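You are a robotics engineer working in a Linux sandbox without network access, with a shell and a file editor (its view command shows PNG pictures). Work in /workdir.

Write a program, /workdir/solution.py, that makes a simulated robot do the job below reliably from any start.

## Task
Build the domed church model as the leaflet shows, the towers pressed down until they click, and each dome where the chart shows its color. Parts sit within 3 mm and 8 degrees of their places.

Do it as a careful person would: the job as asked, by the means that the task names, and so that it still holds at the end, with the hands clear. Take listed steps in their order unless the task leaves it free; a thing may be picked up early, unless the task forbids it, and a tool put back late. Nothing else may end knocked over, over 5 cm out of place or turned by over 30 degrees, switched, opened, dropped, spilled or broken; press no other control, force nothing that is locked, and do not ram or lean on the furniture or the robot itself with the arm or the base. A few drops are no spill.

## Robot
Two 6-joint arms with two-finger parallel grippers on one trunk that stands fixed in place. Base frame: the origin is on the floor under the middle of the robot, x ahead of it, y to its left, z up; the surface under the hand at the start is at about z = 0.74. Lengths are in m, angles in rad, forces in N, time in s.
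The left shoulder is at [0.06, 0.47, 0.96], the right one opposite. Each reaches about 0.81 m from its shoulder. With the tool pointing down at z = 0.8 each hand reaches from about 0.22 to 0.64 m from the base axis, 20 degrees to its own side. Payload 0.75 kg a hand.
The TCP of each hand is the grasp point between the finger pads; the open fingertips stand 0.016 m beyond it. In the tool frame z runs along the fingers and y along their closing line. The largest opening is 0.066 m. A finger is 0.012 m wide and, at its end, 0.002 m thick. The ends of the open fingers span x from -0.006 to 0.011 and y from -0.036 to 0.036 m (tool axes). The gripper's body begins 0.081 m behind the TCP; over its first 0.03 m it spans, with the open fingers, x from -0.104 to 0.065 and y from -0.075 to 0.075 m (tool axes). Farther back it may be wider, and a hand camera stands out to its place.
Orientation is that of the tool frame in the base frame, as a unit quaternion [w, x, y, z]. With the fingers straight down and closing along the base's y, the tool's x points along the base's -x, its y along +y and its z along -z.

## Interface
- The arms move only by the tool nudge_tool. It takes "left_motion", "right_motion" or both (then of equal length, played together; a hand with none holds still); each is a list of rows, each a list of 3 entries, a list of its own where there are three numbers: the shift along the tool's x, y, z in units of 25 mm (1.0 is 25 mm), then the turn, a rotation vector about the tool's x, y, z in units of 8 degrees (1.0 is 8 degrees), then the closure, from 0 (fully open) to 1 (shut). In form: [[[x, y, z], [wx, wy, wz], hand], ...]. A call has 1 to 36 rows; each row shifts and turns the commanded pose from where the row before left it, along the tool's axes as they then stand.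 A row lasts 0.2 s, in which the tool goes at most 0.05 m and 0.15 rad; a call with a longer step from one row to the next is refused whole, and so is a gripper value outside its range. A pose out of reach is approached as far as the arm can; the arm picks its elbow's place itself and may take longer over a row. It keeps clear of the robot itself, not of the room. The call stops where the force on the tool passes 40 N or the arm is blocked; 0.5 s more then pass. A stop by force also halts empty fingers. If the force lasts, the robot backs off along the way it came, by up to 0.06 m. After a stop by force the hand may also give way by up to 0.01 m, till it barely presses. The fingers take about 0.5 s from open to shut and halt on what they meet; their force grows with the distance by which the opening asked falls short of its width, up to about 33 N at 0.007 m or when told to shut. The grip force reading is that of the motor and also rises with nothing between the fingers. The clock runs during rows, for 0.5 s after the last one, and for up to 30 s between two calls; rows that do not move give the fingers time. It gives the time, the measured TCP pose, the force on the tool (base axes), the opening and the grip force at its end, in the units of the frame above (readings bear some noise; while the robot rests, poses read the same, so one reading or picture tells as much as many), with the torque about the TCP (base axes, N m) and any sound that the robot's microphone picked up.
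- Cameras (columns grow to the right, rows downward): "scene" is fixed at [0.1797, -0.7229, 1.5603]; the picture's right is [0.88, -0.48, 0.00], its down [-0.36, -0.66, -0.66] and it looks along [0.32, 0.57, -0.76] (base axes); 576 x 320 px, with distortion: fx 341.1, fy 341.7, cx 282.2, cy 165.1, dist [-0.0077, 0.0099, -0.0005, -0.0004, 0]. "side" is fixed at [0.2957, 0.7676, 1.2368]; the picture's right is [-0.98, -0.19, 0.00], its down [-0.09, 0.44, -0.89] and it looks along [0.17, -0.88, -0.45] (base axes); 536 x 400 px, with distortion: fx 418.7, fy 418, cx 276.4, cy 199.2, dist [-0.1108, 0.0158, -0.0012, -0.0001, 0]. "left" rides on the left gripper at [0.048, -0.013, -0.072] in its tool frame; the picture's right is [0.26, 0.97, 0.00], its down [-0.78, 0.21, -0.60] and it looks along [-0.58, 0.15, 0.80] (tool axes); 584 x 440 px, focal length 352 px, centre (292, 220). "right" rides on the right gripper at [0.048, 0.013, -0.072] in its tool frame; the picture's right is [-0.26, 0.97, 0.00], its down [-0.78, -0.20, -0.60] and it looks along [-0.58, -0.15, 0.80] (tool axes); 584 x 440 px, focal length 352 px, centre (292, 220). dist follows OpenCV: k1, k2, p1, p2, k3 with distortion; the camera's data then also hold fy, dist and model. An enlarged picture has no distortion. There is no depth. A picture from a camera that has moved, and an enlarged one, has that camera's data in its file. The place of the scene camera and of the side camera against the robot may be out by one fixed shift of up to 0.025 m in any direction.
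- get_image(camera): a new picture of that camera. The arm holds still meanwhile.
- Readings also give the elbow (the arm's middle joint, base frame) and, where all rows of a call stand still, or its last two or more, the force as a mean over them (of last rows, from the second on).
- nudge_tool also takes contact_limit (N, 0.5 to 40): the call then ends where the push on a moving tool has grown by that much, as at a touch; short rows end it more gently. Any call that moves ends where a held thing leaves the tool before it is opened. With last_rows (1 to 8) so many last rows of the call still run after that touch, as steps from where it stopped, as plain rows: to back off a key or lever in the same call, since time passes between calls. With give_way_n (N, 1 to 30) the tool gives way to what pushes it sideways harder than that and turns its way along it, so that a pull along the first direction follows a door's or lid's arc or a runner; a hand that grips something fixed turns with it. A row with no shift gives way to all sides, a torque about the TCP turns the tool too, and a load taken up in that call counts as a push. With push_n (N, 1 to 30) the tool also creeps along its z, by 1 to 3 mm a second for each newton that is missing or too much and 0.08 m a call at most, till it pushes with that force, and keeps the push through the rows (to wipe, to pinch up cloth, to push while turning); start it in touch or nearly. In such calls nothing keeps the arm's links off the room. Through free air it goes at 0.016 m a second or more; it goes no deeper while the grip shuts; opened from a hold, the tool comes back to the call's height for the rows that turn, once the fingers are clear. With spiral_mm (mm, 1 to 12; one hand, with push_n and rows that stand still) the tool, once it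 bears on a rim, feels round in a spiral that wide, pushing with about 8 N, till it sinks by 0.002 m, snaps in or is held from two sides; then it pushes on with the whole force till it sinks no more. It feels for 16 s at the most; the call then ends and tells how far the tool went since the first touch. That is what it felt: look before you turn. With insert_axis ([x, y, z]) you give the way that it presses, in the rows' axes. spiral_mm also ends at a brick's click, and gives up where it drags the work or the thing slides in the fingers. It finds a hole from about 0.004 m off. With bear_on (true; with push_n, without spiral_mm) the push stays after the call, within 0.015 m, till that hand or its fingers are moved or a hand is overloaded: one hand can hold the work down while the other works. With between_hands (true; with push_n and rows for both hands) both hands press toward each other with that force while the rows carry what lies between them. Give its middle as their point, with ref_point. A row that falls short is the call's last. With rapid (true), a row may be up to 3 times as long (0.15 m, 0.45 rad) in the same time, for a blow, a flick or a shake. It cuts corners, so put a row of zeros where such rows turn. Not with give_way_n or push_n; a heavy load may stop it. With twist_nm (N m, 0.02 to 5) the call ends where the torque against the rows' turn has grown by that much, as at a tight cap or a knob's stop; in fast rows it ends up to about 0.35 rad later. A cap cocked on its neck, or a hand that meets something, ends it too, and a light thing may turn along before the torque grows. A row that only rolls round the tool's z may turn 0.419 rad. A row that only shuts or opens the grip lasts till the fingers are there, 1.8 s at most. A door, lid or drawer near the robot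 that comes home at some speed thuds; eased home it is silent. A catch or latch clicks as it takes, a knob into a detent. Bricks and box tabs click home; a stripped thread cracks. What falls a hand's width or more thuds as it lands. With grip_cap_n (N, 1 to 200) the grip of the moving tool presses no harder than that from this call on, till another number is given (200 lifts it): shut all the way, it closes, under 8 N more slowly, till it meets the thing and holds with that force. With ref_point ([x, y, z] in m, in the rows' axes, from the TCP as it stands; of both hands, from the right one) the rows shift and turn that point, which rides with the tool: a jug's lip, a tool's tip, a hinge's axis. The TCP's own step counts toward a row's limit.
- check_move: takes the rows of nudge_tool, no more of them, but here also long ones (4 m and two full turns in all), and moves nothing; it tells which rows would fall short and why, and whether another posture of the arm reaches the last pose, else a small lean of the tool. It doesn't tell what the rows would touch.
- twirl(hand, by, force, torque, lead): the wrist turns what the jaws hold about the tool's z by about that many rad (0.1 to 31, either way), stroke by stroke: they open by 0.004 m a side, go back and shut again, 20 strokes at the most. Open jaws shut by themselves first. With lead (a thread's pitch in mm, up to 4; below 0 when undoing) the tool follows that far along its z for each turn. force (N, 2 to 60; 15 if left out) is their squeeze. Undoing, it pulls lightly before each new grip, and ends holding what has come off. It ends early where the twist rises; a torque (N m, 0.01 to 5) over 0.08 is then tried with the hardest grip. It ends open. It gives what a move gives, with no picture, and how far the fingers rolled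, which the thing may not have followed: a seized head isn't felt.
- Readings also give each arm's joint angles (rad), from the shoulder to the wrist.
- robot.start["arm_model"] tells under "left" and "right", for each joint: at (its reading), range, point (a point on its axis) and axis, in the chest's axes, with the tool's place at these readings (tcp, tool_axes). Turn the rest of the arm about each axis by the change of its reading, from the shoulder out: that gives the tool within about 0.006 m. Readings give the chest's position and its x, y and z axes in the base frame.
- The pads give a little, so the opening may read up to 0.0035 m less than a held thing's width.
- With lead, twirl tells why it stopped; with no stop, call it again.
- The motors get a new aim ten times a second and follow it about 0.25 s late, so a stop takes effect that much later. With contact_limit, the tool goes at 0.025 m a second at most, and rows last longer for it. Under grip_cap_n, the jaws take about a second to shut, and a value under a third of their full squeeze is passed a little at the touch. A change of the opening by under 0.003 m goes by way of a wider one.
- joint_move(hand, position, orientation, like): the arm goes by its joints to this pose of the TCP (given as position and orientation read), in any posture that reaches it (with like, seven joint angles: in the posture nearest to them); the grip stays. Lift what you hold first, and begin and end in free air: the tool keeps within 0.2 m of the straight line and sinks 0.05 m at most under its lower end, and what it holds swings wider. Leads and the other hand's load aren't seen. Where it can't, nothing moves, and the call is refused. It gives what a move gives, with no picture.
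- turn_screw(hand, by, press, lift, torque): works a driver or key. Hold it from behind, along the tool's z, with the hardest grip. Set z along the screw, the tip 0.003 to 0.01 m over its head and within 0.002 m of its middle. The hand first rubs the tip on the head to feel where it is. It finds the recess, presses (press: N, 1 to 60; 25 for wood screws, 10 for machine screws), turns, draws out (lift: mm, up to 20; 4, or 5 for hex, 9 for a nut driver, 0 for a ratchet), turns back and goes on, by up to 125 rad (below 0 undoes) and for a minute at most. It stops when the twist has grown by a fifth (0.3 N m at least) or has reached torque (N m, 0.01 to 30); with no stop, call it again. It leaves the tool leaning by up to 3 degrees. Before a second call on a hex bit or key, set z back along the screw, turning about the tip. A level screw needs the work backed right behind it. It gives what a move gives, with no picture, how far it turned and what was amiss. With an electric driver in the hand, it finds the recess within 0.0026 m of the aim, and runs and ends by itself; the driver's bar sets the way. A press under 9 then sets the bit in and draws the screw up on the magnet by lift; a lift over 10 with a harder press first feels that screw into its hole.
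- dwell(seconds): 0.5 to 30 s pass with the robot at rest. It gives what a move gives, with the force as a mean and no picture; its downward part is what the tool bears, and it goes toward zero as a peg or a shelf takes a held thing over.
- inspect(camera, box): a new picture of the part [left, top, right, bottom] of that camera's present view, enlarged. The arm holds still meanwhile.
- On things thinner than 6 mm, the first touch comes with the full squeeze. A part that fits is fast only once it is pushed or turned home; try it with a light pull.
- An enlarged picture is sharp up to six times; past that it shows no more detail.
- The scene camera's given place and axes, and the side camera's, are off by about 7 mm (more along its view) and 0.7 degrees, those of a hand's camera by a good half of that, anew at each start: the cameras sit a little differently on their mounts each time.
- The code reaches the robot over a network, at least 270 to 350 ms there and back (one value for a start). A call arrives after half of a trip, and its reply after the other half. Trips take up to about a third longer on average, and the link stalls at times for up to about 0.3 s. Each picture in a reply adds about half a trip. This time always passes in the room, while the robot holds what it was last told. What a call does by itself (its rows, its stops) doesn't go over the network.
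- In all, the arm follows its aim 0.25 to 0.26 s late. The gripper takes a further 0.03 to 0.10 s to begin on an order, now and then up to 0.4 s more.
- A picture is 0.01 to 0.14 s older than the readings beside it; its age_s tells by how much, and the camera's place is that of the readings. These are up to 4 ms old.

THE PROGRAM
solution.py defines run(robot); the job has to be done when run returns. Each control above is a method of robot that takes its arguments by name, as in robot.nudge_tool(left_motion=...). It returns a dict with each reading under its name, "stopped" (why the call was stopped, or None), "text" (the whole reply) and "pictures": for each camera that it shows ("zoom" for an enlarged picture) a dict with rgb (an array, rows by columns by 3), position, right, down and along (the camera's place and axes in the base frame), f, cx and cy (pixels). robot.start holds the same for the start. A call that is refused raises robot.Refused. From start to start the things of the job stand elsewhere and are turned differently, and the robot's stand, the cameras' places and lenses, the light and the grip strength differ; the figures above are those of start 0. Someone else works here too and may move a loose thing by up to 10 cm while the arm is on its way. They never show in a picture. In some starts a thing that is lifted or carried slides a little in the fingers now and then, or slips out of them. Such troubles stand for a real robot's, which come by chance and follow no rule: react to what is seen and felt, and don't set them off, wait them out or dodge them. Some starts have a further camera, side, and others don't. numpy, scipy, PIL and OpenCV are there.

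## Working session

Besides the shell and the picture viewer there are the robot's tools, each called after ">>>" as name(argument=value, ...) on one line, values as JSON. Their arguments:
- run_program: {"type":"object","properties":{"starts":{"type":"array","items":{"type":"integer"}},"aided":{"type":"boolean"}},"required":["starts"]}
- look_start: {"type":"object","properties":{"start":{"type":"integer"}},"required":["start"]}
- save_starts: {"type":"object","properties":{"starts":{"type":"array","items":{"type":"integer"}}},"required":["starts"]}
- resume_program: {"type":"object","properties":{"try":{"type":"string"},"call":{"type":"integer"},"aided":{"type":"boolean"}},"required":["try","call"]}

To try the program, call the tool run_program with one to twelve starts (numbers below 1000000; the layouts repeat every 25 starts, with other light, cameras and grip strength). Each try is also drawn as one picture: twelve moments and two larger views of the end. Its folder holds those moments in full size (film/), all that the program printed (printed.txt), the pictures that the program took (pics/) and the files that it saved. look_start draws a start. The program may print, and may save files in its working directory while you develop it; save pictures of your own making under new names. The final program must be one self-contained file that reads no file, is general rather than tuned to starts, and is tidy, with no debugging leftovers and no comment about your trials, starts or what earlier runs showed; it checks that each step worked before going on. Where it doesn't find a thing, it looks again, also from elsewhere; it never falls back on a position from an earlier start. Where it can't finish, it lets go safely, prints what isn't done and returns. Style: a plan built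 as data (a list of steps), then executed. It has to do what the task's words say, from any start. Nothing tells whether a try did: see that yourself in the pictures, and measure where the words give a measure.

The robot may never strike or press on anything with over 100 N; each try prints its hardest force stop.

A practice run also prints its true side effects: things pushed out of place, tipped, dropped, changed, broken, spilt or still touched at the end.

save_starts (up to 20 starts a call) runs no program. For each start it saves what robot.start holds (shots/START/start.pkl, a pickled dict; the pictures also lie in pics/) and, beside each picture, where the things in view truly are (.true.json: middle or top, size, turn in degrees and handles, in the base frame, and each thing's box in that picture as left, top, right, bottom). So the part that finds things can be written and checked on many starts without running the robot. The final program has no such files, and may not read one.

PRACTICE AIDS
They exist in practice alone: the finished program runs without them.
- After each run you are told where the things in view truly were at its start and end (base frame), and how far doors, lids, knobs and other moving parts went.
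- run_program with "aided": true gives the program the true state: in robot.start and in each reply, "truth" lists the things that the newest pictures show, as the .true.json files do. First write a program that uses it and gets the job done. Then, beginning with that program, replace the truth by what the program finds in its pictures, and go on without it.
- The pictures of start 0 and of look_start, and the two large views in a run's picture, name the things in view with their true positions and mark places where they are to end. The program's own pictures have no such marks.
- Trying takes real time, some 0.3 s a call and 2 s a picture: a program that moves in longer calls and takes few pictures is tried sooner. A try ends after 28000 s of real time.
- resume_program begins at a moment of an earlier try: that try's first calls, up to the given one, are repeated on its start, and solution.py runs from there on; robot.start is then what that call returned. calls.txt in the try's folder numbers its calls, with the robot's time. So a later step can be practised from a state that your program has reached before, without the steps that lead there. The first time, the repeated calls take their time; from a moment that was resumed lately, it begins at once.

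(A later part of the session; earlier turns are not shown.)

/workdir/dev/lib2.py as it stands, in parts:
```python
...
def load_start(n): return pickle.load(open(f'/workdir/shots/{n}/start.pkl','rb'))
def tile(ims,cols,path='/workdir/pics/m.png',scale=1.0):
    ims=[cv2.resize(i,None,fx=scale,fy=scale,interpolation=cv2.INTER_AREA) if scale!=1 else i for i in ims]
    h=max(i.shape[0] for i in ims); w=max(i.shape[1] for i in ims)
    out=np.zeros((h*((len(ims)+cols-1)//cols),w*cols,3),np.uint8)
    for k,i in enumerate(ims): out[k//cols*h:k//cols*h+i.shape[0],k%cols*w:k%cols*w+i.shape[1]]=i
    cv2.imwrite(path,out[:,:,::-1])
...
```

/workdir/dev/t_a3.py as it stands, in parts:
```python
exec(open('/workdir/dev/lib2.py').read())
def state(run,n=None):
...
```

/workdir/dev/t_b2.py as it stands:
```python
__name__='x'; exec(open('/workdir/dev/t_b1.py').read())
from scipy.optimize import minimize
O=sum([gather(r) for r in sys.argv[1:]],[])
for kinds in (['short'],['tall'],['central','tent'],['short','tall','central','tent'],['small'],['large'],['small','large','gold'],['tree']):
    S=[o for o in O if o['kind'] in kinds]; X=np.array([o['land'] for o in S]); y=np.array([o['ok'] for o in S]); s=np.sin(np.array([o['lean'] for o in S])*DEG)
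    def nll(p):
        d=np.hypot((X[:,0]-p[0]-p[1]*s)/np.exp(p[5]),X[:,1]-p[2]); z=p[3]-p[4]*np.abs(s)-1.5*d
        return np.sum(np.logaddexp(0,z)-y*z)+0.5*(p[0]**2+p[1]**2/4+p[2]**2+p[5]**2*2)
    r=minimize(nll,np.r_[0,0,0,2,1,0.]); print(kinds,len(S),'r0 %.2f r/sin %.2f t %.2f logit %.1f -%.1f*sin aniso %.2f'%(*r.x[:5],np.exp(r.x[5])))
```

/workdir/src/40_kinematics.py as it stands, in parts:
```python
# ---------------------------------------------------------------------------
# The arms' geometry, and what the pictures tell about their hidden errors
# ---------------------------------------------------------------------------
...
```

>>> run_program(starts=[1,2,3,5,6,7,8,11,14,15], aided=true)

```text
start 1: the program ran to its end; ended at 2623 s after 1339 calls; force stops 0; side effects: none; picture: runs/039_start1/film.png
truly, at the start (base frame, m): church model base middle [0.515, -0.129, 0.763], turned -91.0 degrees; small dome middle [0.339, -0.395, 0.766], turned 101.0 degrees; small dome middle [0.511, 0.185, 0.766], turned -140.0 degrees; small dome middle [0.487, -0.318, 0.766], turned 173.0 degrees; small dome middle [0.36, 0.218, 0.766], turned 87.0 degrees; large dome middle [0.623, 0.166, 0.77], turned -137.0 degrees; large dome middle [0.545, -0.414, 0.77], turned 92.0 degrees; large dome middle [0.345, -0.016, 0.77], turned -3.0 degrees; large dome middle [0.594, -0.337, 0.77], turned 126.0 degrees; tent spire middle [0.675, -0.276, 0.773], turned 15.0 degrees; top dome middle [0.44, -0.455, 0.763], turned -141.0 degrees; model tree middle [0.345, 0.13, 0.762], turned -117.0 degrees; short tower middle [0.607, 0.098, 0.767], turned -53.0 degrees; short tower middle [0.535, -0.471, 0.767], turned 30.0 degrees; short tower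 middle [0.394, 0.053, 0.767], turned 99.0 degrees; short tower middle [0.339, -0.119, 0.767], turned -78.0 degrees
truly, at the end (base frame, m): church model base middle [0.515, -0.129, 0.763], turned -91.0 degrees; small dome middle [0.595, -0.077, 0.846], turned 94.0 degrees; small dome middle [0.593, -0.217, 0.846], turned 140.0 degrees; small dome middle [0.454, -0.076, 0.846], turned -157.0 degrees; small dome middle [0.453, -0.215, 0.846], turned 35.0 degrees; large dome middle [0.593, -0.147, 0.872], turned 179.0 degrees; large dome middle [0.525, -0.076, 0.872], turned 117.0 degrees; large dome middle [0.523, -0.216, 0.872], turned -30.0 degrees; large dome middle [0.454, -0.145, 0.872], turned 153.0 degrees; tent spire middle [0.524, -0.146, 0.892], turned -1.0 degrees; top dome middle [0.524, -0.146, 0.939], turned -103.0 degrees; model tree middle [0.425, -0.023, 0.776], turned -124.0 degrees; short tower middle [0.593, -0.217, 0.802], turned -135.0 degrees; short tower middle [0.453, -0.216, 0.802], turned -1.0 degrees; short tower middle [0.595, -0.077, 0.802], turned 88.0 degrees; short tower middle [0.455, -0.076, 0.802], turned -45.0 degrees
built; 20; pics; 161; real 2385s cpu 96s mem 309; The model is built.

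start 2: the program ran to its end; ended at 2897 s after 1374 calls; force stops 0; side effects: none; picture: runs/039_start2/film.png
truly, at the start (base frame, m): church model base middle [0.545, -0.072, 0.763], turned 93.0 degrees; small dome middle [0.672, -0.329, 0.766], turned 149.0 degrees; small dome middle [0.645, 0.161, 0.766], turned 55.0 degrees; small dome middle [0.423, -0.427, 0.766], turned -148.0 degrees; small dome middle [0.326, -0.008, 0.766], turned 76.0 degrees; large dome middle [0.503, 0.18, 0.77], turned -50.0 degrees; large dome middle [0.483, -0.271, 0.77], turned -39.0 degrees; large dome middle [0.346, 0.095, 0.77], turned 13.0 degrees; large dome middle [0.351, -0.253, 0.77], turned -71.0 degrees; tent spire middle [0.376, -0.331, 0.773], turned 17.0 degrees; top dome middle [0.289, -0.286, 0.763], turned 93.0 degrees; model tree middle [0.712, 0.221, 0.762], turned -16.0 degrees; short tower middle [0.565, 0.13, 0.767], turned -94.0 degrees; short tower middle [0.565, -0.277, 0.767], turned -180.0 degrees; short tower middle [0.454, 0.241, 0.767], turned 3.0 degrees; short tower middle [0.425, -0.28, 0.767], turned 88.0 degrees
truly, at the end (base frame, m): church model base middle [0.545, -0.072, 0.763], turned 93.0 degrees; small dome middle [0.469, -0.128, 0.846], turned 174.0 degrees; small dome middle [0.462, 0.011, 0.846], turned 30.0 degrees; small dome middle [0.609, -0.121, 0.846], turned -152.0 degrees; small dome middle [0.602, 0.019, 0.846], turned 84.0 degrees; large dome middle [0.466, -0.058, 0.872], turned -108.0 degrees; large dome middle [0.539, -0.125, 0.872], turned -28.0 degrees; large dome middle [0.532, 0.015, 0.872], turned -12.0 degrees; large dome middle [0.605, -0.051, 0.872], turned -42.0 degrees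; tent spire middle [0.536, -0.055, 0.892], turned 47.0 degrees; top dome middle [0.535, -0.055, 0.939], turned 61.0 degrees; model tree middle [0.642, -0.172, 0.776], turned -77.0 degrees; short tower middle [0.462, 0.011, 0.802], turned -131.0 degrees; short tower middle [0.609, -0.121, 0.802], turned -176.0 degrees; short tower middle [0.602, 0.019, 0.802], turned 3.0 degrees; short tower middle [0.469, -0.128, 0.802], turned 93.0 degrees
built; 20; pics; 188; real 2534s cpu 96s mem 351;  792 TROUBLE the fingers do not get round the tall tower #51 scores [0.41, ; The model is built.

start 3: the program ran to its end; ended at 2709 s after 1411 calls; force stops 0; side effects: none; picture: runs/039_start3/film.png
truly, at the start (base frame, m): church model base middle [0.514, -0.242, 0.763], turned 84.0 degrees; small dome middle [0.354, -0.477, 0.766], turned -119.0 degrees; small dome middle [0.632, -0.044, 0.766], turned 156.0 degrees; small dome middle [0.373, -0.617, 0.766], turned -14.0 degrees; small dome middle [0.483, 0.048, 0.766], turned -179.0 degrees; large dome middle [0.315, -0.139, 0.77], turned -94.0 degrees; large dome middle [0.711, -0.488, 0.77], turned -74.0 degrees; large dome middle [0.312, -0.038, 0.77], turned -92.0 degrees; large dome middle [0.687, -0.315, 0.77], turned -24.0 degrees; tent spire middle [0.475, -0.558, 0.773], turned 159.0 degrees; top dome middle [0.693, -0.436, 0.763], turned 92.0 degrees; model tree middle [0.398, 0.138, 0.762], turned -98.0 degrees; short tower middle [0.557, 0.064, 0.767], turned -112.0 degrees; short tower middle [0.33, -0.301, 0.767], turned -64.0 degrees; short tower middle [0.543, 0.14, 0.767], turned 79.0 degrees; short tower middle [0.381, -0.562, 0.767], turned -25.0 degrees
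truly, at the end (base frame, m): church model base middle [0.515, -0.242, 0.763], turned 84.0 degrees; small dome middle [0.431, -0.286, 0.846], turned -88.0 degrees; small dome middle [0.446, -0.147, 0.846], turned -174.0 degrees; small dome middle [0.571, -0.301, 0.846], turned 29.0 degrees; small dome middle [0.585, -0.162, 0.846], turned 168.0 degrees; large dome middle [0.438, -0.216, 0.872], turned -121.0 degrees; large dome middle [0.501, -0.293, 0.872], turned -85.0 degrees; large dome middle [0.515, -0.154, 0.872], turned -115.0 degrees; large dome middle [0.577, -0.231, 0.872], turned -25.0 degrees; tent spire middle [0.508, -0.224, 0.892], turned 173.0 degrees; top dome middle [0.508, -0.224, 0.939], turned 127.0 degrees; model tree middle [0.595, -0.356, 0.776], turned 107.0 degrees; short tower middle [0.57, -0.301, 0.802], turned 174.0 degrees; short tower middle [0.431, -0.286, 0.802], turned -96.0 degrees; short tower middle [0.585, -0.162, 0.802], turned -7.0 degrees; short tower middle [0.446, -0.147, 0.802], turned 84.0 degrees
built; 20; pics; 188; real 2503s cpu 98s mem 308; 2048 TROUBLE the tree is not where it was #123 scores [0.37, 0.4, 0.0] u [0; 2205 TROUBLE stopped in row 8 (left hand): the held thing left the tool; th; The model is built.

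start 5: the program ran to its end; ended at 2823 s after 1327 calls; force stops 0; side effects: none; picture: runs/039_start5/film.png
truly, at the start (base frame, m): church model base middle [0.53, 0.005, 0.763], turned -90.0 degrees; small dome middle [0.655, -0.361, 0.766], turned -74.0 degrees; small dome middle [0.314, 0.141, 0.766], turned 130.0 degrees; small dome middle [0.494, -0.334, 0.766], turned 87.0 degrees; small dome middle [0.619, 0.224, 0.766], turned -112.0 degrees; large dome middle [0.349, 0.073, 0.77], turned -154.0 degrees; large dome middle [0.403, -0.232, 0.77], turned -123.0 degrees; large dome middle [0.517, 0.194, 0.77], turned -114.0 degrees; large dome middle [0.335, -0.282, 0.77], turned 107.0 degrees; tent spire middle [0.628, -0.293, 0.773], turned -116.0 degrees; top dome middle [0.562, -0.42, 0.763], turned 49.0 degrees; model tree middle [0.441, 0.222, 0.762], turned -86.0 degrees; short tower middle [0.343, 0.345, 0.767], turned 15.0 degrees; short tower middle [0.355, -0.065, 0.767], turned 103.0 degrees; short tower middle [0.319, -0.006, 0.767], turned 100.0 degrees; short tower middle [0.321, -0.35, 0.767], turned -173.0 degrees
truly, at the end (base frame, m): church model base middle [0.531, 0.005, 0.763], turned -90.0 degrees; small dome middle [0.61, 0.057, 0.846], turned 16.0 degrees; small dome middle [0.609, -0.082, 0.846], turned 80.0 degrees; small dome middle [0.469, 0.058, 0.846], turned 150.0 degrees; small dome middle [0.469, -0.082, 0.846], turned -180.0 degrees; large dome middle [0.609, -0.012, 0.872], turned -152.0 degrees; large dome middle [0.54, 0.058, 0.872], turned -60.0 degrees; large dome middle [0.539, -0.082, 0.872], turned -178.0 degrees; large dome middle [0.469, -0.012, 0.872], turned 154.0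 degrees; tent spire middle [0.539, -0.012, 0.892], turned -90.0 degrees; top dome middle [0.539, -0.012, 0.939], turned 54.0 degrees; model tree middle [0.44, 0.11, 0.776], turned -104.0 degrees; short tower middle [0.469, 0.058, 0.802], turned -46.0 degrees; short tower middle [0.609, 0.057, 0.802], turned 135.0 degrees; short tower middle [0.609, -0.083, 0.802], turned 90.0 degrees; short tower middle [0.469, -0.082, 0.802], turned -180.0 degrees
built; 20; pics; 174; real 2473s cpu 103s mem 311; 2029 TROUBLE the blue dome is not where it was #112 scores [0.38, 0.19, 0.0; The model is built.

start 6: the program ran to its end; ended at 2369 s after 1214 calls; force stops 0; side effects: none; picture: runs/039_start6/film.png
truly, at the start (base frame, m): church model base middle [0.467, -0.161, 0.763], turned -90.0 degrees; small dome middle [0.268, -0.41, 0.766], turned -149.0 degrees; small dome middle [0.412, 0.106, 0.766], turned -101.0 degrees; small dome middle [0.268, -0.282, 0.766], turned -110.0 degrees; small dome middle [0.276, 0.043, 0.766], turned -179.0 degrees; large dome middle [0.294, -0.118, 0.77], turned 47.0 degrees; large dome middle [0.457, -0.377, 0.77], turned -112.0 degrees; large dome middle [0.529, 0.041, 0.77], turned -93.0 degrees; large dome middle [0.639, -0.4, 0.77], turned -150.0 degrees; tent spire middle [0.467, -0.48, 0.773], turned 53.0 degrees; top dome middle [0.434, -0.321, 0.763], turned 82.0 degrees; model tree middle [0.631, 0.047, 0.762], turned -57.0 degrees; short tower middle [0.352, 0.076, 0.767], turned -99.0 degrees; short tower middle [0.345, -0.535, 0.767], turned -171.0 degrees; short tower middle [0.311, 0.193, 0.767], turned 146.0 degrees; short tower middle [0.345, -0.334, 0.767], turned -122.0 degrees
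truly, at the end (base frame, m): church model base middle [0.467, -0.16, 0.763], turned -90.0 degrees; small dome middle [0.545, -0.108, 0.846], turned -174.0 degrees; small dome middle [0.545, -0.248, 0.846], turned -164.0 degrees; small dome middle [0.405, -0.108, 0.846], turned -106.0 degrees; small dome middle [0.405, -0.248, 0.846], turned 149.0 degrees; large dome middle [0.545, -0.178, 0.872], turned 9.0 degrees; large dome middle [0.475, -0.108, 0.872], turned -62.0 degrees; large dome middle [0.475, -0.248, 0.872], turned -152.0 degrees; large dome middle [0.405, -0.178, 0.872], turned -115.0 degrees; tent spire middle [0.475, -0.178, 0.892], turned 91.0 degrees; top dome middle [0.475, -0.178, 0.939], turned 133.0 degrees; model tree middle [0.375, -0.056, 0.776], turned -86.0 degrees; short tower middle [0.545, -0.108, 0.802], turned -135.0 degrees; short tower middle [0.545, -0.248, 0.802], turned -136.0 degrees; short tower middle [0.405, -0.108, 0.802], turned 135.0 degrees; short tower middle [0.405, -0.248, 0.802], turned -135.0 degrees
built; 20; pics; 148; real 2162s cpu 103s mem 306; The model is built.

start 7: the program ran to its end; ended at 2898 s after 1388 calls; force stops 0; side effects: none; picture: runs/039_start7/film.png
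truly, at the start (base frame, m): church model base middle [0.537, -0.015, 0.763], turned -1.0 degrees; small dome middle [0.333, -0.1, 0.766], turned 127.0 degrees; small dome middle [0.322, 0.006, 0.766], turned -127.0 degrees; small dome middle [0.364, -0.339, 0.766], turned -152.0 degrees; small dome middle [0.388, 0.282, 0.766], turned -100.0 degrees; large dome middle [0.354, 0.211, 0.77], turned -41.0 degrees; large dome middle [0.408, -0.213, 0.77], turned 5.0 degrees; large dome middle [0.457, 0.278, 0.77], turned 72.0 degrees; large dome middle [0.575, -0.221, 0.77], turned 77.0 degrees; tent spire middle [0.431, -0.294, 0.773], turned -23.0 degrees; top dome middle [0.595, -0.325, 0.763], turned 68.0 degrees; model tree middle [0.473, 0.177, 0.762], turned -128.0 degrees; short tower middle [0.628, 0.146, 0.767], turned 42.0 degrees; short tower middle [0.521, -0.259, 0.767], turned -179.0 degrees; short tower middle [0.647, 0.316, 0.767], turned -76.0 degrees; short tower middle [0.526, -0.35, 0.767], turned 22.0 degrees
truly, at the end (base frame, m): church model base middle [0.536, -0.015, 0.763], turned -1.0 degrees; small dome middle [0.485, 0.065, 0.846], turned 151.0 degrees; small dome middle [0.626, 0.061, 0.846], turned 165.0 degrees; small dome middle [0.482, -0.075, 0.846], turned -144.0 degrees; small dome middle [0.622, -0.079, 0.846], turned 162.0 degrees; large dome middle [0.555, 0.064, 0.872], turned -68.0 degrees; large dome middle [0.484, -0.005, 0.872], turned 28.0 degrees; large dome middle [0.624, -0.009, 0.872], turned 32.0 degrees; large dome middle [0.552, -0.076, 0.872], turned 94.0 degrees; tent spire middle [0.554, -0.007, 0.892], turned -47.0 degrees; top dome middle [0.554, -0.006, 0.939], turned 73.0 degrees; model tree middle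 [0.429, -0.103, 0.776], turned 160.0 degrees; short tower middle [0.625, 0.062, 0.802], turned 44.0 degrees; short tower middle [0.482, -0.075, 0.802], turned 178.0 degrees; short tower middle [0.486, 0.065, 0.802], turned -92.0 degrees; short tower middle [0.622, -0.078, 0.802], turned -2.0 degrees
built; 20; pics; 181; real 2636s cpu 91s mem 312; 1012 TROUBLE the tall tower does not click #65 scores [0.5, 0.34, 0.52] u [; The model is built.

start 8: the program ran to its end; ended at 2864 s after 1388 calls; force stops 0; side effects: none; picture: runs/039_start8/film.png
truly, at the start (base frame, m): church model base middle [0.474, -0.005, 0.763], turned -17.0 degrees; small dome middle [0.372, -0.195, 0.766], turned -104.0 degrees; small dome middle [0.57, 0.413, 0.766], turned 158.0 degrees; small dome middle [0.663, -0.253, 0.766], turned 93.0 degrees; small dome middle [0.319, 0.248, 0.766], turned -47.0 degrees; large dome middle [0.569, 0.187, 0.77], turned 158.0 degrees; large dome middle [0.416, -0.333, 0.77], turned -150.0 degrees; large dome middle [0.335, 0.365, 0.77], turned 112.0 degrees; large dome middle [0.482, -0.199, 0.77], turned 50.0 degrees; tent spire middle [0.491, -0.413, 0.773], turned 104.0 degrees; top dome middle [0.43, -0.271, 0.763], turned 105.0 degrees; model tree middle [0.422, 0.305, 0.762], turned -53.0 degrees; short tower middle [0.499, 0.246, 0.767], turned 56.0 degrees; short tower middle [0.572, -0.343, 0.767], turned -62.0 degrees; short tower middle [0.395, 0.433, 0.767], turned 82.0 degrees; short tower middle [0.494, -0.258, 0.767], turned 8.0 degrees
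truly, at the end (base frame, m): church model base middle [0.474, -0.005, 0.763], turned -17.0 degrees; small dome middle [0.447, 0.085, 0.846], turned -64.0 degrees; small dome middle [0.581, 0.043, 0.846], turned 101.0 degrees; small dome middle [0.406, -0.048, 0.846], turned 127.0 degrees; small dome middle [0.54, -0.09, 0.846], turned -97.0 degrees; large dome middle [0.514, 0.064, 0.872], turned 145.0 degrees; large dome middle [0.427, 0.018, 0.872], turned -141.0 degrees; large dome middle [0.56, -0.024, 0.872], turned 41.0 degrees; large dome middle [0.473, -0.069, 0.872], turned 55.0 degrees; tent spire middle [0.493, -0.002, 0.892], turned 117.0 degrees; top dome middle [0.494, -0.002, 0.939], turned 94.0 degrees; model tree middle [0.347, -0.062, 0.776], turned -48.0 degrees; short tower middle [0.448, 0.085, 0.802], turned 28.0 degrees; short tower middle [0.54, -0.09, 0.802], turned -18.0 degrees; short tower middle [0.581, 0.043, 0.802], turned 73.0 degrees; short tower middle [0.406, -0.049, 0.802], turned -17.0 degrees
built; 20; pics; 191; real 2594s cpu 92s mem 309;  135 TROUBLE the short tower is not where it was #16 scores [0.0, 0.0, 0.0]; 2198 TROUBLE the orange dome cannot be made out in the fingers #137 scores ; The model is built.

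start 11: the program ran to its end; ended at 2969 s after 1450 calls; force stops 0; side effects: none; picture: runs/039_start11/film.png
truly, at the start (base frame, m): church model base middle [0.467, -0.061, 0.763], turned -90.0 degrees; small dome middle [0.589, -0.387, 0.766], turned -145.0 degrees; small dome middle [0.356, 0.147, 0.766], turned -39.0 degrees; small dome middle [0.512, -0.385, 0.766], turned 1.0 degrees; small dome middle [0.497, 0.313, 0.766], turned 18.0 degrees; large dome middle [0.444, 0.107, 0.77], turned -18.0 degrees; large dome middle [0.289, -0.226, 0.77], turned -120.0 degrees; large dome middle [0.578, 0.128, 0.77], turned 105.0 degrees; large dome middle [0.302, -0.3, 0.77], turned -150.0 degrees; tent spire middle [0.271, -0.144, 0.773], turned -69.0 degrees; top dome middle [0.473, -0.261, 0.763], turned 21.0 degrees; model tree middle [0.396, 0.275, 0.762], turned 149.0 degrees; short tower middle [0.419, 0.167, 0.767], turned 40.0 degrees; short tower middle [0.487, -0.443, 0.767], turned -76.0 degrees; short tower middle [0.285, -0.071, 0.767], turned -84.0 degrees; short tower middle [0.316, -0.468, 0.767], turned 109.0 degrees
truly, at the end (base frame, m): church model base middle [0.467, -0.06, 0.763], turned -90.0 degrees; small dome middle [0.545, -0.008, 0.846], turned -123.0 degrees; small dome middle [0.545, -0.148, 0.846], turned -86.0 degrees; small dome middle [0.405, -0.008, 0.846], turned 36.0 degrees; small dome middle [0.405, -0.148, 0.846], turned -31.0 degrees; large dome middle [0.545, -0.078, 0.872], turned -23.0 degrees; large dome middle [0.475, -0.008, 0.872], turned -139.0 degrees; large dome middle [0.475, -0.148, 0.872], turned 28.0 degrees; large dome middle [0.405, -0.078, 0.872], turned -129.0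 degrees; tent spire middle [0.475, -0.078, 0.892], turned -91.0 degrees; top dome middle [0.475, -0.078, 0.939], turned 28.0 degrees; model tree middle [0.375, 0.044, 0.776], turned 127.0 degrees; short tower middle [0.405, -0.008, 0.802], turned 1.0 degrees; short tower middle [0.545, -0.008, 0.802], turned -90.0 degrees; short tower middle [0.545, -0.148, 0.802], turned -135.0 degrees; short tower middle [0.405, -0.148, 0.802], turned 135.0 degrees
built; 20; pics; 195; real 2665s cpu 115s mem 308; 1053 TROUBLE the central tower is not held as it should be #65 scores [0.37; 1314 TROUBLE the yellow dome is not where it was #89 scores [0.38, 0.55, 0.; The model is built.

start 14: the program ran to its end; ended at 2497 s after 1291 calls; force stops 0; side effects: none; picture: runs/039_start14/film.png
truly, at the start (base frame, m): church model base middle [0.378, -0.168, 0.763], turned -92.0 degrees; small dome middle [0.315, -0.554, 0.766], turned 26.0 degrees; small dome middle [0.467, 0.102, 0.766], turned 148.0 degrees; small dome middle [0.524, -0.48, 0.766], turned -178.0 degrees; small dome middle [0.418, 0.275, 0.766], turned 174.0 degrees; large dome middle [0.478, 0.264, 0.77], turned 164.0 degrees; large dome middle [0.42, -0.438, 0.77], turned -67.0 degrees; large dome middle [0.334, 0.119, 0.77], turned 93.0 degrees; large dome middle [0.323, -0.365, 0.77], turned -166.0 degrees; tent spire middle [0.668, -0.231, 0.773], turned -173.0 degrees; top dome middle [0.574, -0.182, 0.763], turned -164.0 degrees; model tree middle [0.388, 0.161, 0.762], turned 89.0 degrees; short tower middle [0.591, 0.178, 0.767], turned 144.0 degrees; short tower middle [0.467, -0.339, 0.767], turned -36.0 degrees; short tower middle [0.442, 0.191, 0.767], turned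 106.0 degrees; short tower middle [0.302, -0.43, 0.767], turned -81.0 degrees
truly, at the end (base frame, m): church model base middle [0.379, -0.168, 0.763], turned -92.0 degrees; small dome middle [0.459, -0.118, 0.846], turned 77.0 degrees; small dome middle [0.454, -0.258, 0.846], turned 91.0 degrees; small dome middle [0.319, -0.113, 0.846], turned -130.0 degrees; small dome middle [0.314, -0.253, 0.846], turned 113.0 degrees; large dome middle [0.457, -0.188, 0.872], turned 129.0 degrees; large dome middle [0.389, -0.115, 0.872], turned -15.0 degrees; large dome middle [0.384, -0.256, 0.872], turned 59.0 degrees; large dome middle [0.317, -0.183, 0.872], turned -123.0 degrees; tent spire middle [0.387, -0.185, 0.892], turned 177.0 degrees; top dome middle [0.387, -0.185, 0.939], turned -159.0 degrees; model tree middle [0.291, -0.06, 0.776], turned 81.0 degrees; short tower middle [0.319, -0.113, 0.802], turned 89.0 degrees; short tower middle [0.314, -0.253, 0.802], turned -47.0 degrees; short tower middle [0.454, -0.258, 0.802], turned -2.0 degrees; short tower middle [0.459, -0.118, 0.802], turned -92.0 degrees
built; 20; pics; 163; real 2298s cpu 100s mem 306;  213 TROUBLE the short tower is not where it was #21 scores [0.0, 0.0, 0.0]; The model is built.

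start 15: the program ran to its end; ended at 3772 s after 1764 calls; force stops 0; side effects: none; picture: runs/039_start15/film.png
truly, at the start (base frame, m): church model base middle [0.583, 0.171, 0.763], turned -89.0 degrees; small dome middle [0.639, -0.293, 0.766], turned -170.0 degrees; small dome middle [0.406, 0.412, 0.766], turned -9.0 degrees; small dome middle [0.364, -0.121, 0.766], turned 112.0 degrees; small dome middle [0.324, 0.352, 0.766], turned -72.0 degrees; large dome middle [0.327, 0.177, 0.77], turned -171.0 degrees; large dome middle [0.645, -0.214, 0.77], turned -12.0 degrees; large dome middle [0.535, 0.388, 0.77], turned -130.0 degrees; large dome middle [0.398, -0.311, 0.77], turned -75.0 degrees; tent spire middle [0.449, -0.018, 0.773], turned -109.0 degrees; top dome middle [0.566, -0.321, 0.763], turned 169.0 degrees; model tree middle [0.323, 0.28, 0.762], turned -82.0 degrees; short tower middle [0.459, 0.378, 0.767], turned 11.0 degrees; short tower middle [0.514, -0.262, 0.767], turned -43.0 degrees; short tower middle [0.486, 0.465, 0.767], turned 155.0 degrees; short tower middle [0.566, -0.041, 0.767], turned 105.0 degrees
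truly, at the end (base frame, m): church model base middle [0.583, 0.17, 0.763], turned -89.0 degrees; small dome middle [0.661, 0.225, 0.846], turned -90.0 degrees; small dome middle [0.664, 0.084, 0.846], turned 6.0 degrees; small dome middle [0.521, 0.222, 0.846], turned 121.0 degrees; small dome middle [0.524, 0.081, 0.846], turned -92.0 degrees; large dome middle [0.662, 0.155, 0.872], turned -173.0 degrees; large dome middle [0.591, 0.223, 0.872], turned 76.0 degrees; large dome middle [0.594, 0.083, 0.872], turned 177.0 degrees; large dome middle [0.522, 0.152, 0.872], turned -18.0 degrees; tent spire middle [0.593, 0.153, 0.892], turned -88.0 degrees; top dome middle [0.592, 0.153, 0.939], turned -103.0 degrees; model tree middle [0.489, 0.273, 0.776], turned -91.0 degrees; short tower middle [0.521, 0.222, 0.802], turned 1.0 degrees; short tower middle [0.661, 0.225, 0.802], turned 46.0 degrees; short tower middle [0.524, 0.082, 0.802], turned 136.0 degrees; short tower middle [0.664, 0.085, 0.802], turned 138.0 degrees
built; 20; pics; 257; real 3299s cpu 120s mem 309; 1329 TROUBLE stopped in row 20 (left hand): the held thing left the tool; t; 1511 TROUBLE stopped in row 21 (left hand): the held thing left the tool; t; 1973 TROUBLE the pink dome is not where it was #126 scores [0.37, 0.41, 0.2; 2133 TROUBLE the pink dome is not where it was #145 scores [0.33, 0.25, 0.2; 2490 TROUBLE stopped in row 23 (left hand): the held thing left the tool; t; The model is built.
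```

```bash
cd /workdir; python dev/stat.py 039; python dev/t_b2.py 037 038 039; for n in 2 3 7 8 11 15; do echo == $n; grep -E "TROUBLE|STOCK|RE-AIM|HEARD|NOT SIT|LYING" runs/039_start$n/trace.txt | cut -c1-190 | head -30; done; ls shots | tr '\n' ' '
```

```text
short tries [(1, 36), (2, 4)] | picks [(0, 2), (1, 42), (2, 4), (4, 1)]
     mounted: s min 0.23 u max 0.51 xy max 1.0 z 0.3..1.8 (med 0.9) tilt med 1.1 max 2.1
tall tries [(1, 37), (2, 3), (10, 1)] | picks [(1, 38), (2, 10), (4, 1)]
     mounted: s min 0.34 u max 0.39 xy max 0.4 z -0.1..0.8 (med 0.3) tilt med 0.2 max 0.5
central tries [(1, 9), (2, 1)] | picks [(1, 15), (2, 1)]
     mounted: s min 0.32 u max 0.33 xy max 0.5 z -1.3..-0.6 (med -0.8) tilt med 0.2 max 0.6
small tries [(0, 3), (1, 38), (3, 2)] | picks [(0, 2), (1, 45), (2, 11), (3, 3)]
     mounted: s min 0.11 u max 0.47 xy max 2.4 z -1.7..2.9 (med 0.5) tilt med 1.1 max 3.1
large tries [(0, 1), (1, 32), (2, 4), (3, 3), (5, 1)] | picks [(0, 1), (1, 44), (2, 7), (3, 1)]
     mounted: s min 0.12 u max 0.48 xy max 2.2 z -3.3..3.0 (med 1.4) tilt med 1.4 max 2.4
tent tries [(1, 10)] | picks [(1, 9), (3, 1)]
     mounted: s min 0.23 u max 0.46 xy max 0.4 z -0.6..0.2 (med -0.1) tilt med 0.5 max 1.4
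gold tries [(1, 10)] | picks [(1, 10), (2, 1)]
     mounted: s min 0.22 u max 0.33 xy max 1.8 z -2.0..0.0 (med -0.4) tilt med 1.8 max 2.6
tree tries [(1, 10)] | picks [(0, 1), (1, 13), (2, 2)]
     mounted: s min 0.30 u max 0.23 xy max 1.2 z 0.4..3.1 (med 2.4) tilt med 0.5 max 1.9
['short'] 134 r0 -0.58 r/sin -0.31 t 0.07 logit 2.1 -0.6*sin aniso 1.67
['tall'] 142 r0 -0.77 r/sin -0.70 t -0.43 logit 3.4 -3.3*sin aniso 1.36
['central', 'tent'] 45 r0 0.63 r/sin -3.43 t -0.01 logit 3.4 --7.1*sin aniso 0.54
['short', 'tall', 'central', 'tent'] 321 r0 -0.56 r/sin -1.60 t -0.20 logit 2.4 -0.9*sin aniso 1.77
['small'] 113 r0 -1.15 r/sin -1.32 t 0.02 logit 3.7 -1.8*sin aniso 1.31
['large'] 183 r0 -0.69 r/sin -2.23 t -0.13 logit 3.5 -1.2*sin aniso 0.83
['small', 'large', 'gold'] 314 r0 -0.95 r/sin -2.08 t -0.09 logit 3.7 -1.1*sin aniso 1.02
['tree'] 26 r0 -0.81 r/sin -0.81 t -0.46 logit 4.3 --0.1*sin aniso 0.63
== 2
  89 STOCK #15 base [547. -77.] 92 0 built 20 loose [] missing [] 4 clutter
 792 TROUBLE the fingers do not get round the tall tower #51 scores [0.41, 0.41, 0.4] u [0.20999999344348907] tool [383. 303. 800.] w48.4
 910 STOCK #67 base [547. -78.] 92 5 built 15 loose [] missing [] 5 clutter
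2885 STOCK #187 base [547. -78.] 92 20 built 0 loose [] missing [] 4 clutter GONE shor:0.92/5 gold:0.00/0 gold:0.00/0
== 3
  86 STOCK #15 base [ 515. -241.] 84 0 built 20 loose [] missing [] 5 clutter
2048 TROUBLE the tree is not where it was #123 scores [0.37, 0.4, 0.0] u [0.17000000178813934] tool [397. 136. 831.] w45.8
2156 STOCK #139 base [ 515. -241.] 84 18 built 2 loose [] missing [] 3 clutter GONE tree:0.96/3
2205     RE-AIM (-121.3 -93.5 5.0|-0.4 -0.2 -13.9)
2205 TROUBLE stopped in row 8 (left hand): the held thing left the tool; the commanded pose is now the  #141 scores [0.39, 0.64, 0.5] u [0.10999999940395355] tool [424.  60. 812.] w0.1
2304 STOCK #157 base [ 514. -241.] 84 18 built 2 loose [] missing [] 5 clutter
2695 STOCK #187 base [ 515. -241.] 84 20 built 0 loose [] missing [] 5 clutter
== 7
  95 STOCK #15 base [540.  -8.] -0 0 built 20 loose [] missing [] 3 clutter
 846     HEARD pop
 861     HEARD pop
 876     HEARD pop
 893     HEARD pop
 898     HEARD pop
 928     HEARD pop
 942     HEARD pop
1012 TROUBLE the tall tower does not click #65 scores [0.5, 0.34, 0.52] u [0.23000000417232513] tool [484.   8. 855.] w33.4
1015     RE-AIM (-5.1 -5.4 15.6|-1.1 -0.6 -0.4)
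1151 STOCK #82 base [539.  -8.] -1 7 built 13 loose [] missing [] 4 clutter tall:0.66/5
2884 STOCK #180 base [540.  -7.] -1 20 built 0 loose [] missing [] 3 clutter gold:0.00/0
== 8
  98 STOCK #15 base [475. -11.] -18 0 built 20 loose [] missing [] 3 clutter
 135 TROUBLE the short tower is not where it was #16 scores [0.0, 0.0, 0.0] u [1.7300000190734863] tool [368. 451. 843.] w42.9
 252 STOCK #32 base [475. -11.] -18 0 built 20 loose [] missing [] 3 clutter GONE shor:0.96/5
1740     RE-AIM (5.6 4.2 11.8|-1.1 0.9 -0.5)
2154     RE-AIM (0.8 4.4 -2.6|-3.1 2.2 0.1)
2198 TROUBLE the orange dome cannot be made out in the fingers #137 scores [0.23, 0.21, 0.04] u [0.25] tool [469. -81. 924.] w35.1
2360 STOCK #154 base [476. -11.] -18 16 built 4 loose [] missing [] 3 clutter
2851 STOCK #190 base [476. -11.] -18 20 built 0 loose [] missing [] 3 clutter
== 11
  92 STOCK #15 base [466. -57.] -90 0 built 20 loose [] missing [] 5 clutter
1053 TROUBLE the central tower is not held as it should be #65 scores [0.37, 0.37, 0.35] u [0.30000001192092896] tool [296.  11. 846.] w13.3
1204 STOCK #82 base [466. -57.] -90 8 built 12 loose [] missing [] 4 clutter
1314 TROUBLE the yellow dome is not where it was #89 scores [0.38, 0.55, 0.0] u [0.07999999821186066] tool [ 590. -381.  787.] w42.3
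1433 STOCK #105 base [466. -57.] -90 9 built 11 loose [] missing [] 5 clutter GONE yell:0.95/5
2955 STOCK #194 base [466. -56.] -90 20 built 0 loose [] missing [] 4 clutter shor:0.48/5
== 15
 101 STOCK #15 base [581. 168.] -89 0 built 20 loose [] missing [] 3 clutter
 238     RE-AIM (4.5 -6.8 20.2|0.5 2.6 -0.1)
1329     RE-AIM (1.2 3.2 17.5|1.3 0.1 0.2)
1329 TROUBLE stopped in row 20 (left hand): the held thing left the tool; the commanded pose is now the #77 scores [0.32, 0.5, 0.36] u [0.25999999046325684] tool [402. 413. 913.] w0.0
1449 STOCK #93 base [581. 169.] -89 9 built 11 loose [] missing [] 3 clutter
1511     RE-AIM (-120.5 26.2 15.5|0.1 0.4 -0.1)
1511 TROUBLE stopped in row 21 (left hand): the held thing left the tool; the commanded pose is now the #95 scores [0.12, 0.47, 0.41] u [0.2199999988079071] tool [467. 383. 918.] w0.0
1623 STOCK #111 base [581. 169.] -89 9 built 11 loose [] missing [] 3 clutter
1973 TROUBLE the pink dome is not where it was #126 scores [0.37, 0.41, 0.25] u [0.7400000095367432] tool [322. 350. 788.] w42.2
2088 STOCK #142 base [581. 169.] -89 11 built 9 loose [] missing [] 3 clutter
2133 TROUBLE the pink dome is not where it was #145 scores [0.33, 0.25, 0.26] u [0.699999988079071] tool [321. 351. 785.] w42.8
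2247 STOCK #161 base [581. 169.] -89 11 built 9 loose [] missing [] 3 clutter
2490     RE-AIM (11.5 14.3 22.2|-0.6 -1.7 2.7)
2490 TROUBLE stopped in row 23 (left hand): the held thing left the tool; the commanded pose is now the #172 scores [0.45, 0.51, 0.27] u [0.3199999928474426] tool [461. 234. 896.] w0.0
2598 STOCK #188 base [581. 169.] -89 12 built 8 loose [] missing [] 3 clutter
3645     RE-AIM (7.9 -2.9 10.1|0.7 1.4 -0.0)
3758 STOCK #256 base [581. 169.] -89 20 built 0 loose [] missing [] 4 clutter shor:0.51/5
0 1 10 11 12 13 14 15 16 17 18 19 2 20 21 22 23 24 25 26 27 28 29 3 30 31 32 33 34 35 36 37 38 39 4 5 6 7 8 9 
```

```bash
cd /workdir; cat > dev/t_c1.py <<'E'
exec(open('/workdir/dev/lib2.py').read())
ims=[]
for f in sorted(glob.glob('runs/03[79]_start*/log.pkl')):
    L=pickle.load(open(f,'rb'))[0]; e=L[11]; rgb=cv2.imdecode(e['jpg'],-1)[::-1,::-1]
    e=L[12]; im=np.ascontiguousarray(cv2.imdecode(L[12]['jpg'],-1)[::-1,::-1]); 
    n=int(f.split('start')[1].split('/')[0]); s=load_start(n)['pictures']['scene']['rgb']; im=cv2.resize(s[0:260,250:576],None,fx=1,fy=1); cv2.putText(im,str(n),(5,20),0,.7,(255,0,0),2); ims.append(im)
tile(ims,5)
E
python dev/t_c1.py
```

```text
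(no output)
```

View /workdir/pics/m.png

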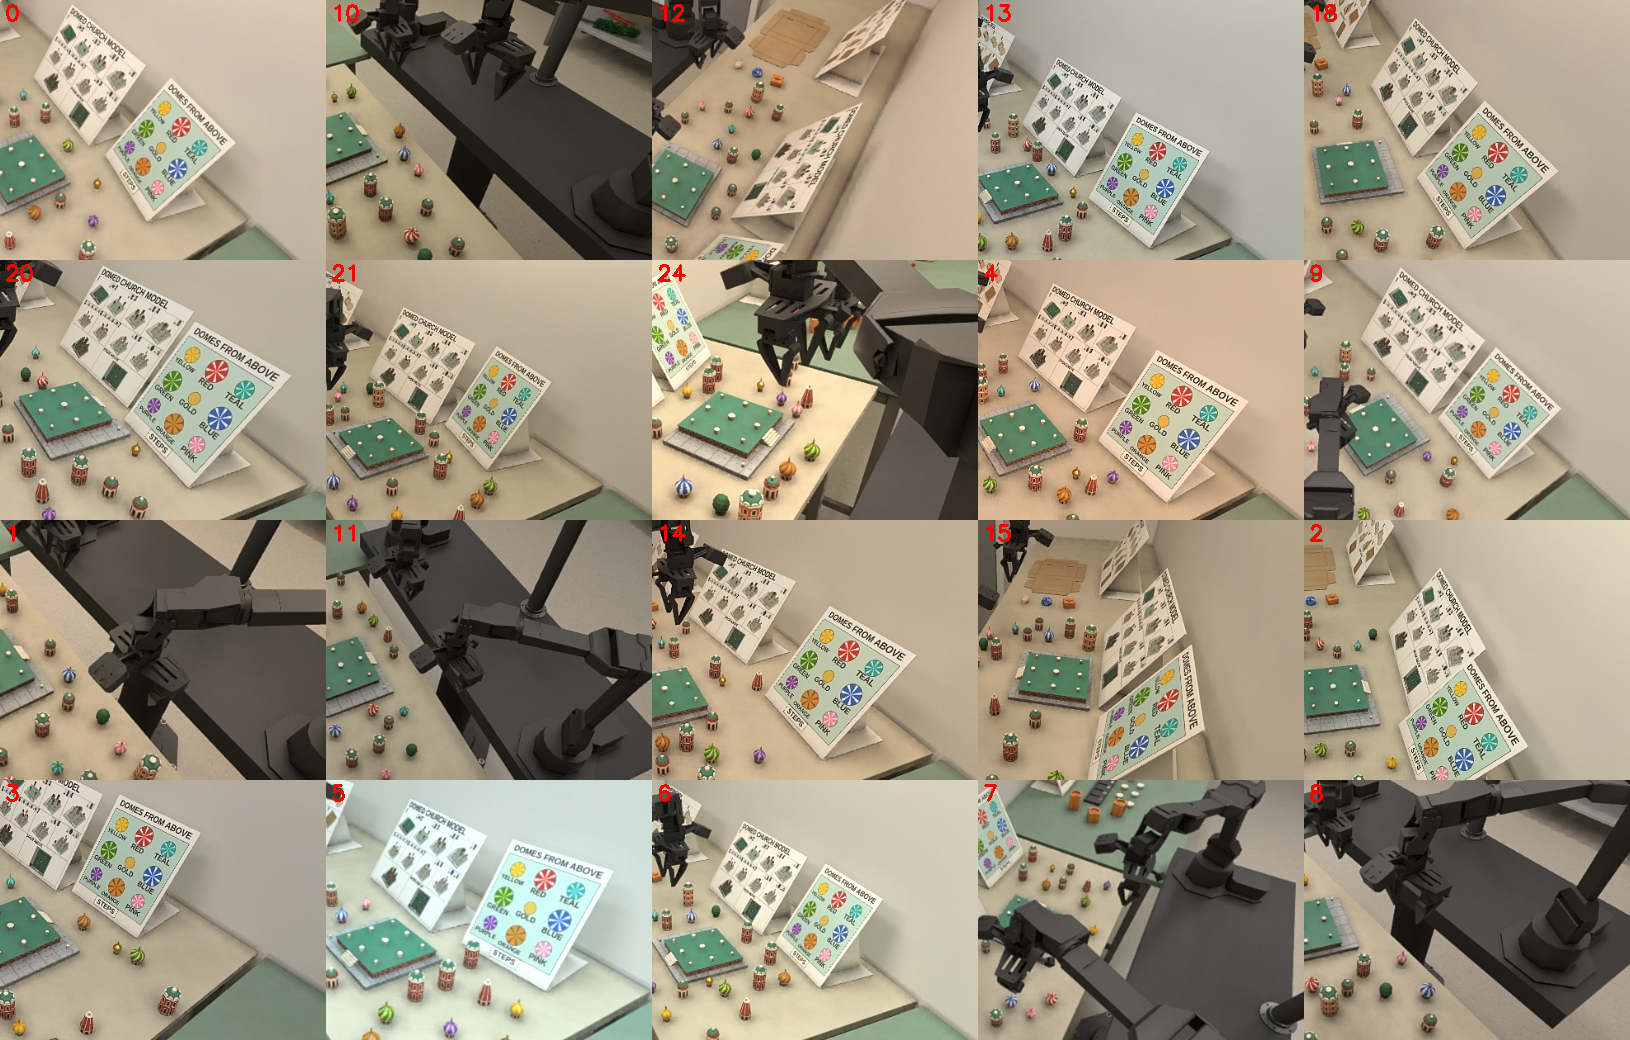

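```bash
cd /workdir; sed -n '/^13[01][0-9] PICK/,/^2247/p' runs/039_start15/trace.txt | grep -E "PICK|TROUBLE|SET|MOUNT| w[0-9.]*$|part " | grep -v load | cut -c1-130 | head -50; grep -B9 "1329 TROUBLE" runs/039_start15/trace.txt | cut -c1-130;  grep -B8 -A4 "2490 TROUBLE" runs/039_start15/trace.txt | cut -c1-130
```

```text
1273   #75 site (0.1 -0.2 -0.2|0.2 -0.2 -0.1) s0.28 n900
1273   #75 mounted s0.32 u0.30 [ 0.2  0.4 -1.3] tilt 0.2
1277 PICK teal dome  [404. 412.] left  lean 40/0 (40/0) cost 3.7
1295   #76 part (-1.3 -1.1 0.6|-0.1 -0.1 0.0) s0.50 u0.15
1306   #77 part (-0.9 0.2 0.7|0.1 -0.2 0.0) s0.36 u0.26
1317     descend n9 land r1.2 t0.3 | end r1.2 t0.3 z2.1 | free 1.7 F1.0 snap
1321     w26.8
1324 MOUNT teal dome [661.  82. 820.]
1329     RE-AIM (1.2 3.2 17.5|1.3 0.1 0.2)
1329 TROUBLE stopped in row 20 (left hand): the held thing left the tool; the commanded pose is now the #77 scores [0.32, 0.5, 0.3
2428     descend n9 land r0.4 t0.6 | end r0.4 t0.6 z0.8 | free 0.9 F6.7
2435 PICK purple dome  [303.  11.] left  lean -0/0 (-0/0) cost 0.3
2463   #171 part (-0.6 1.3 0.5|-0.1 0.1 -0.0) s0.51 u0.16
2468   #172 part (-0.2 0.8 1.0|0.0 -0.5 0.0) s0.27 u0.32
2476     descend n6 land r-0.1 t-0.3 | end r-0.1 t-0.3 z2.2 | free 1.7 F0.6
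2479     w27.1
2481 MOUNT purple dome [519. 220. 820.]
2490     RE-AIM (11.5 14.3 22.2|-0.6 -1.7 2.7)
2490 TROUBLE stopped in row 23 (left hand): the held thing left the tool; the commanded pose is now the #172 scores [0.45, 0.51, 0
Setback: stopped in row 23 (left hand): the held thing left the tool; the commanded pose is now the measured one
2598 STOCK #188 base [581. 169.] -89 12 built 8 loose [] missing [] 3 clutter
2598 PICK purple dome  [431. 195.] left  lean -0/0 (-0/0) cost 0.3
2624   #189 part (1.0 0.1 -0.9|0.1 -0.1 0.0) s0.52 u0.10
```

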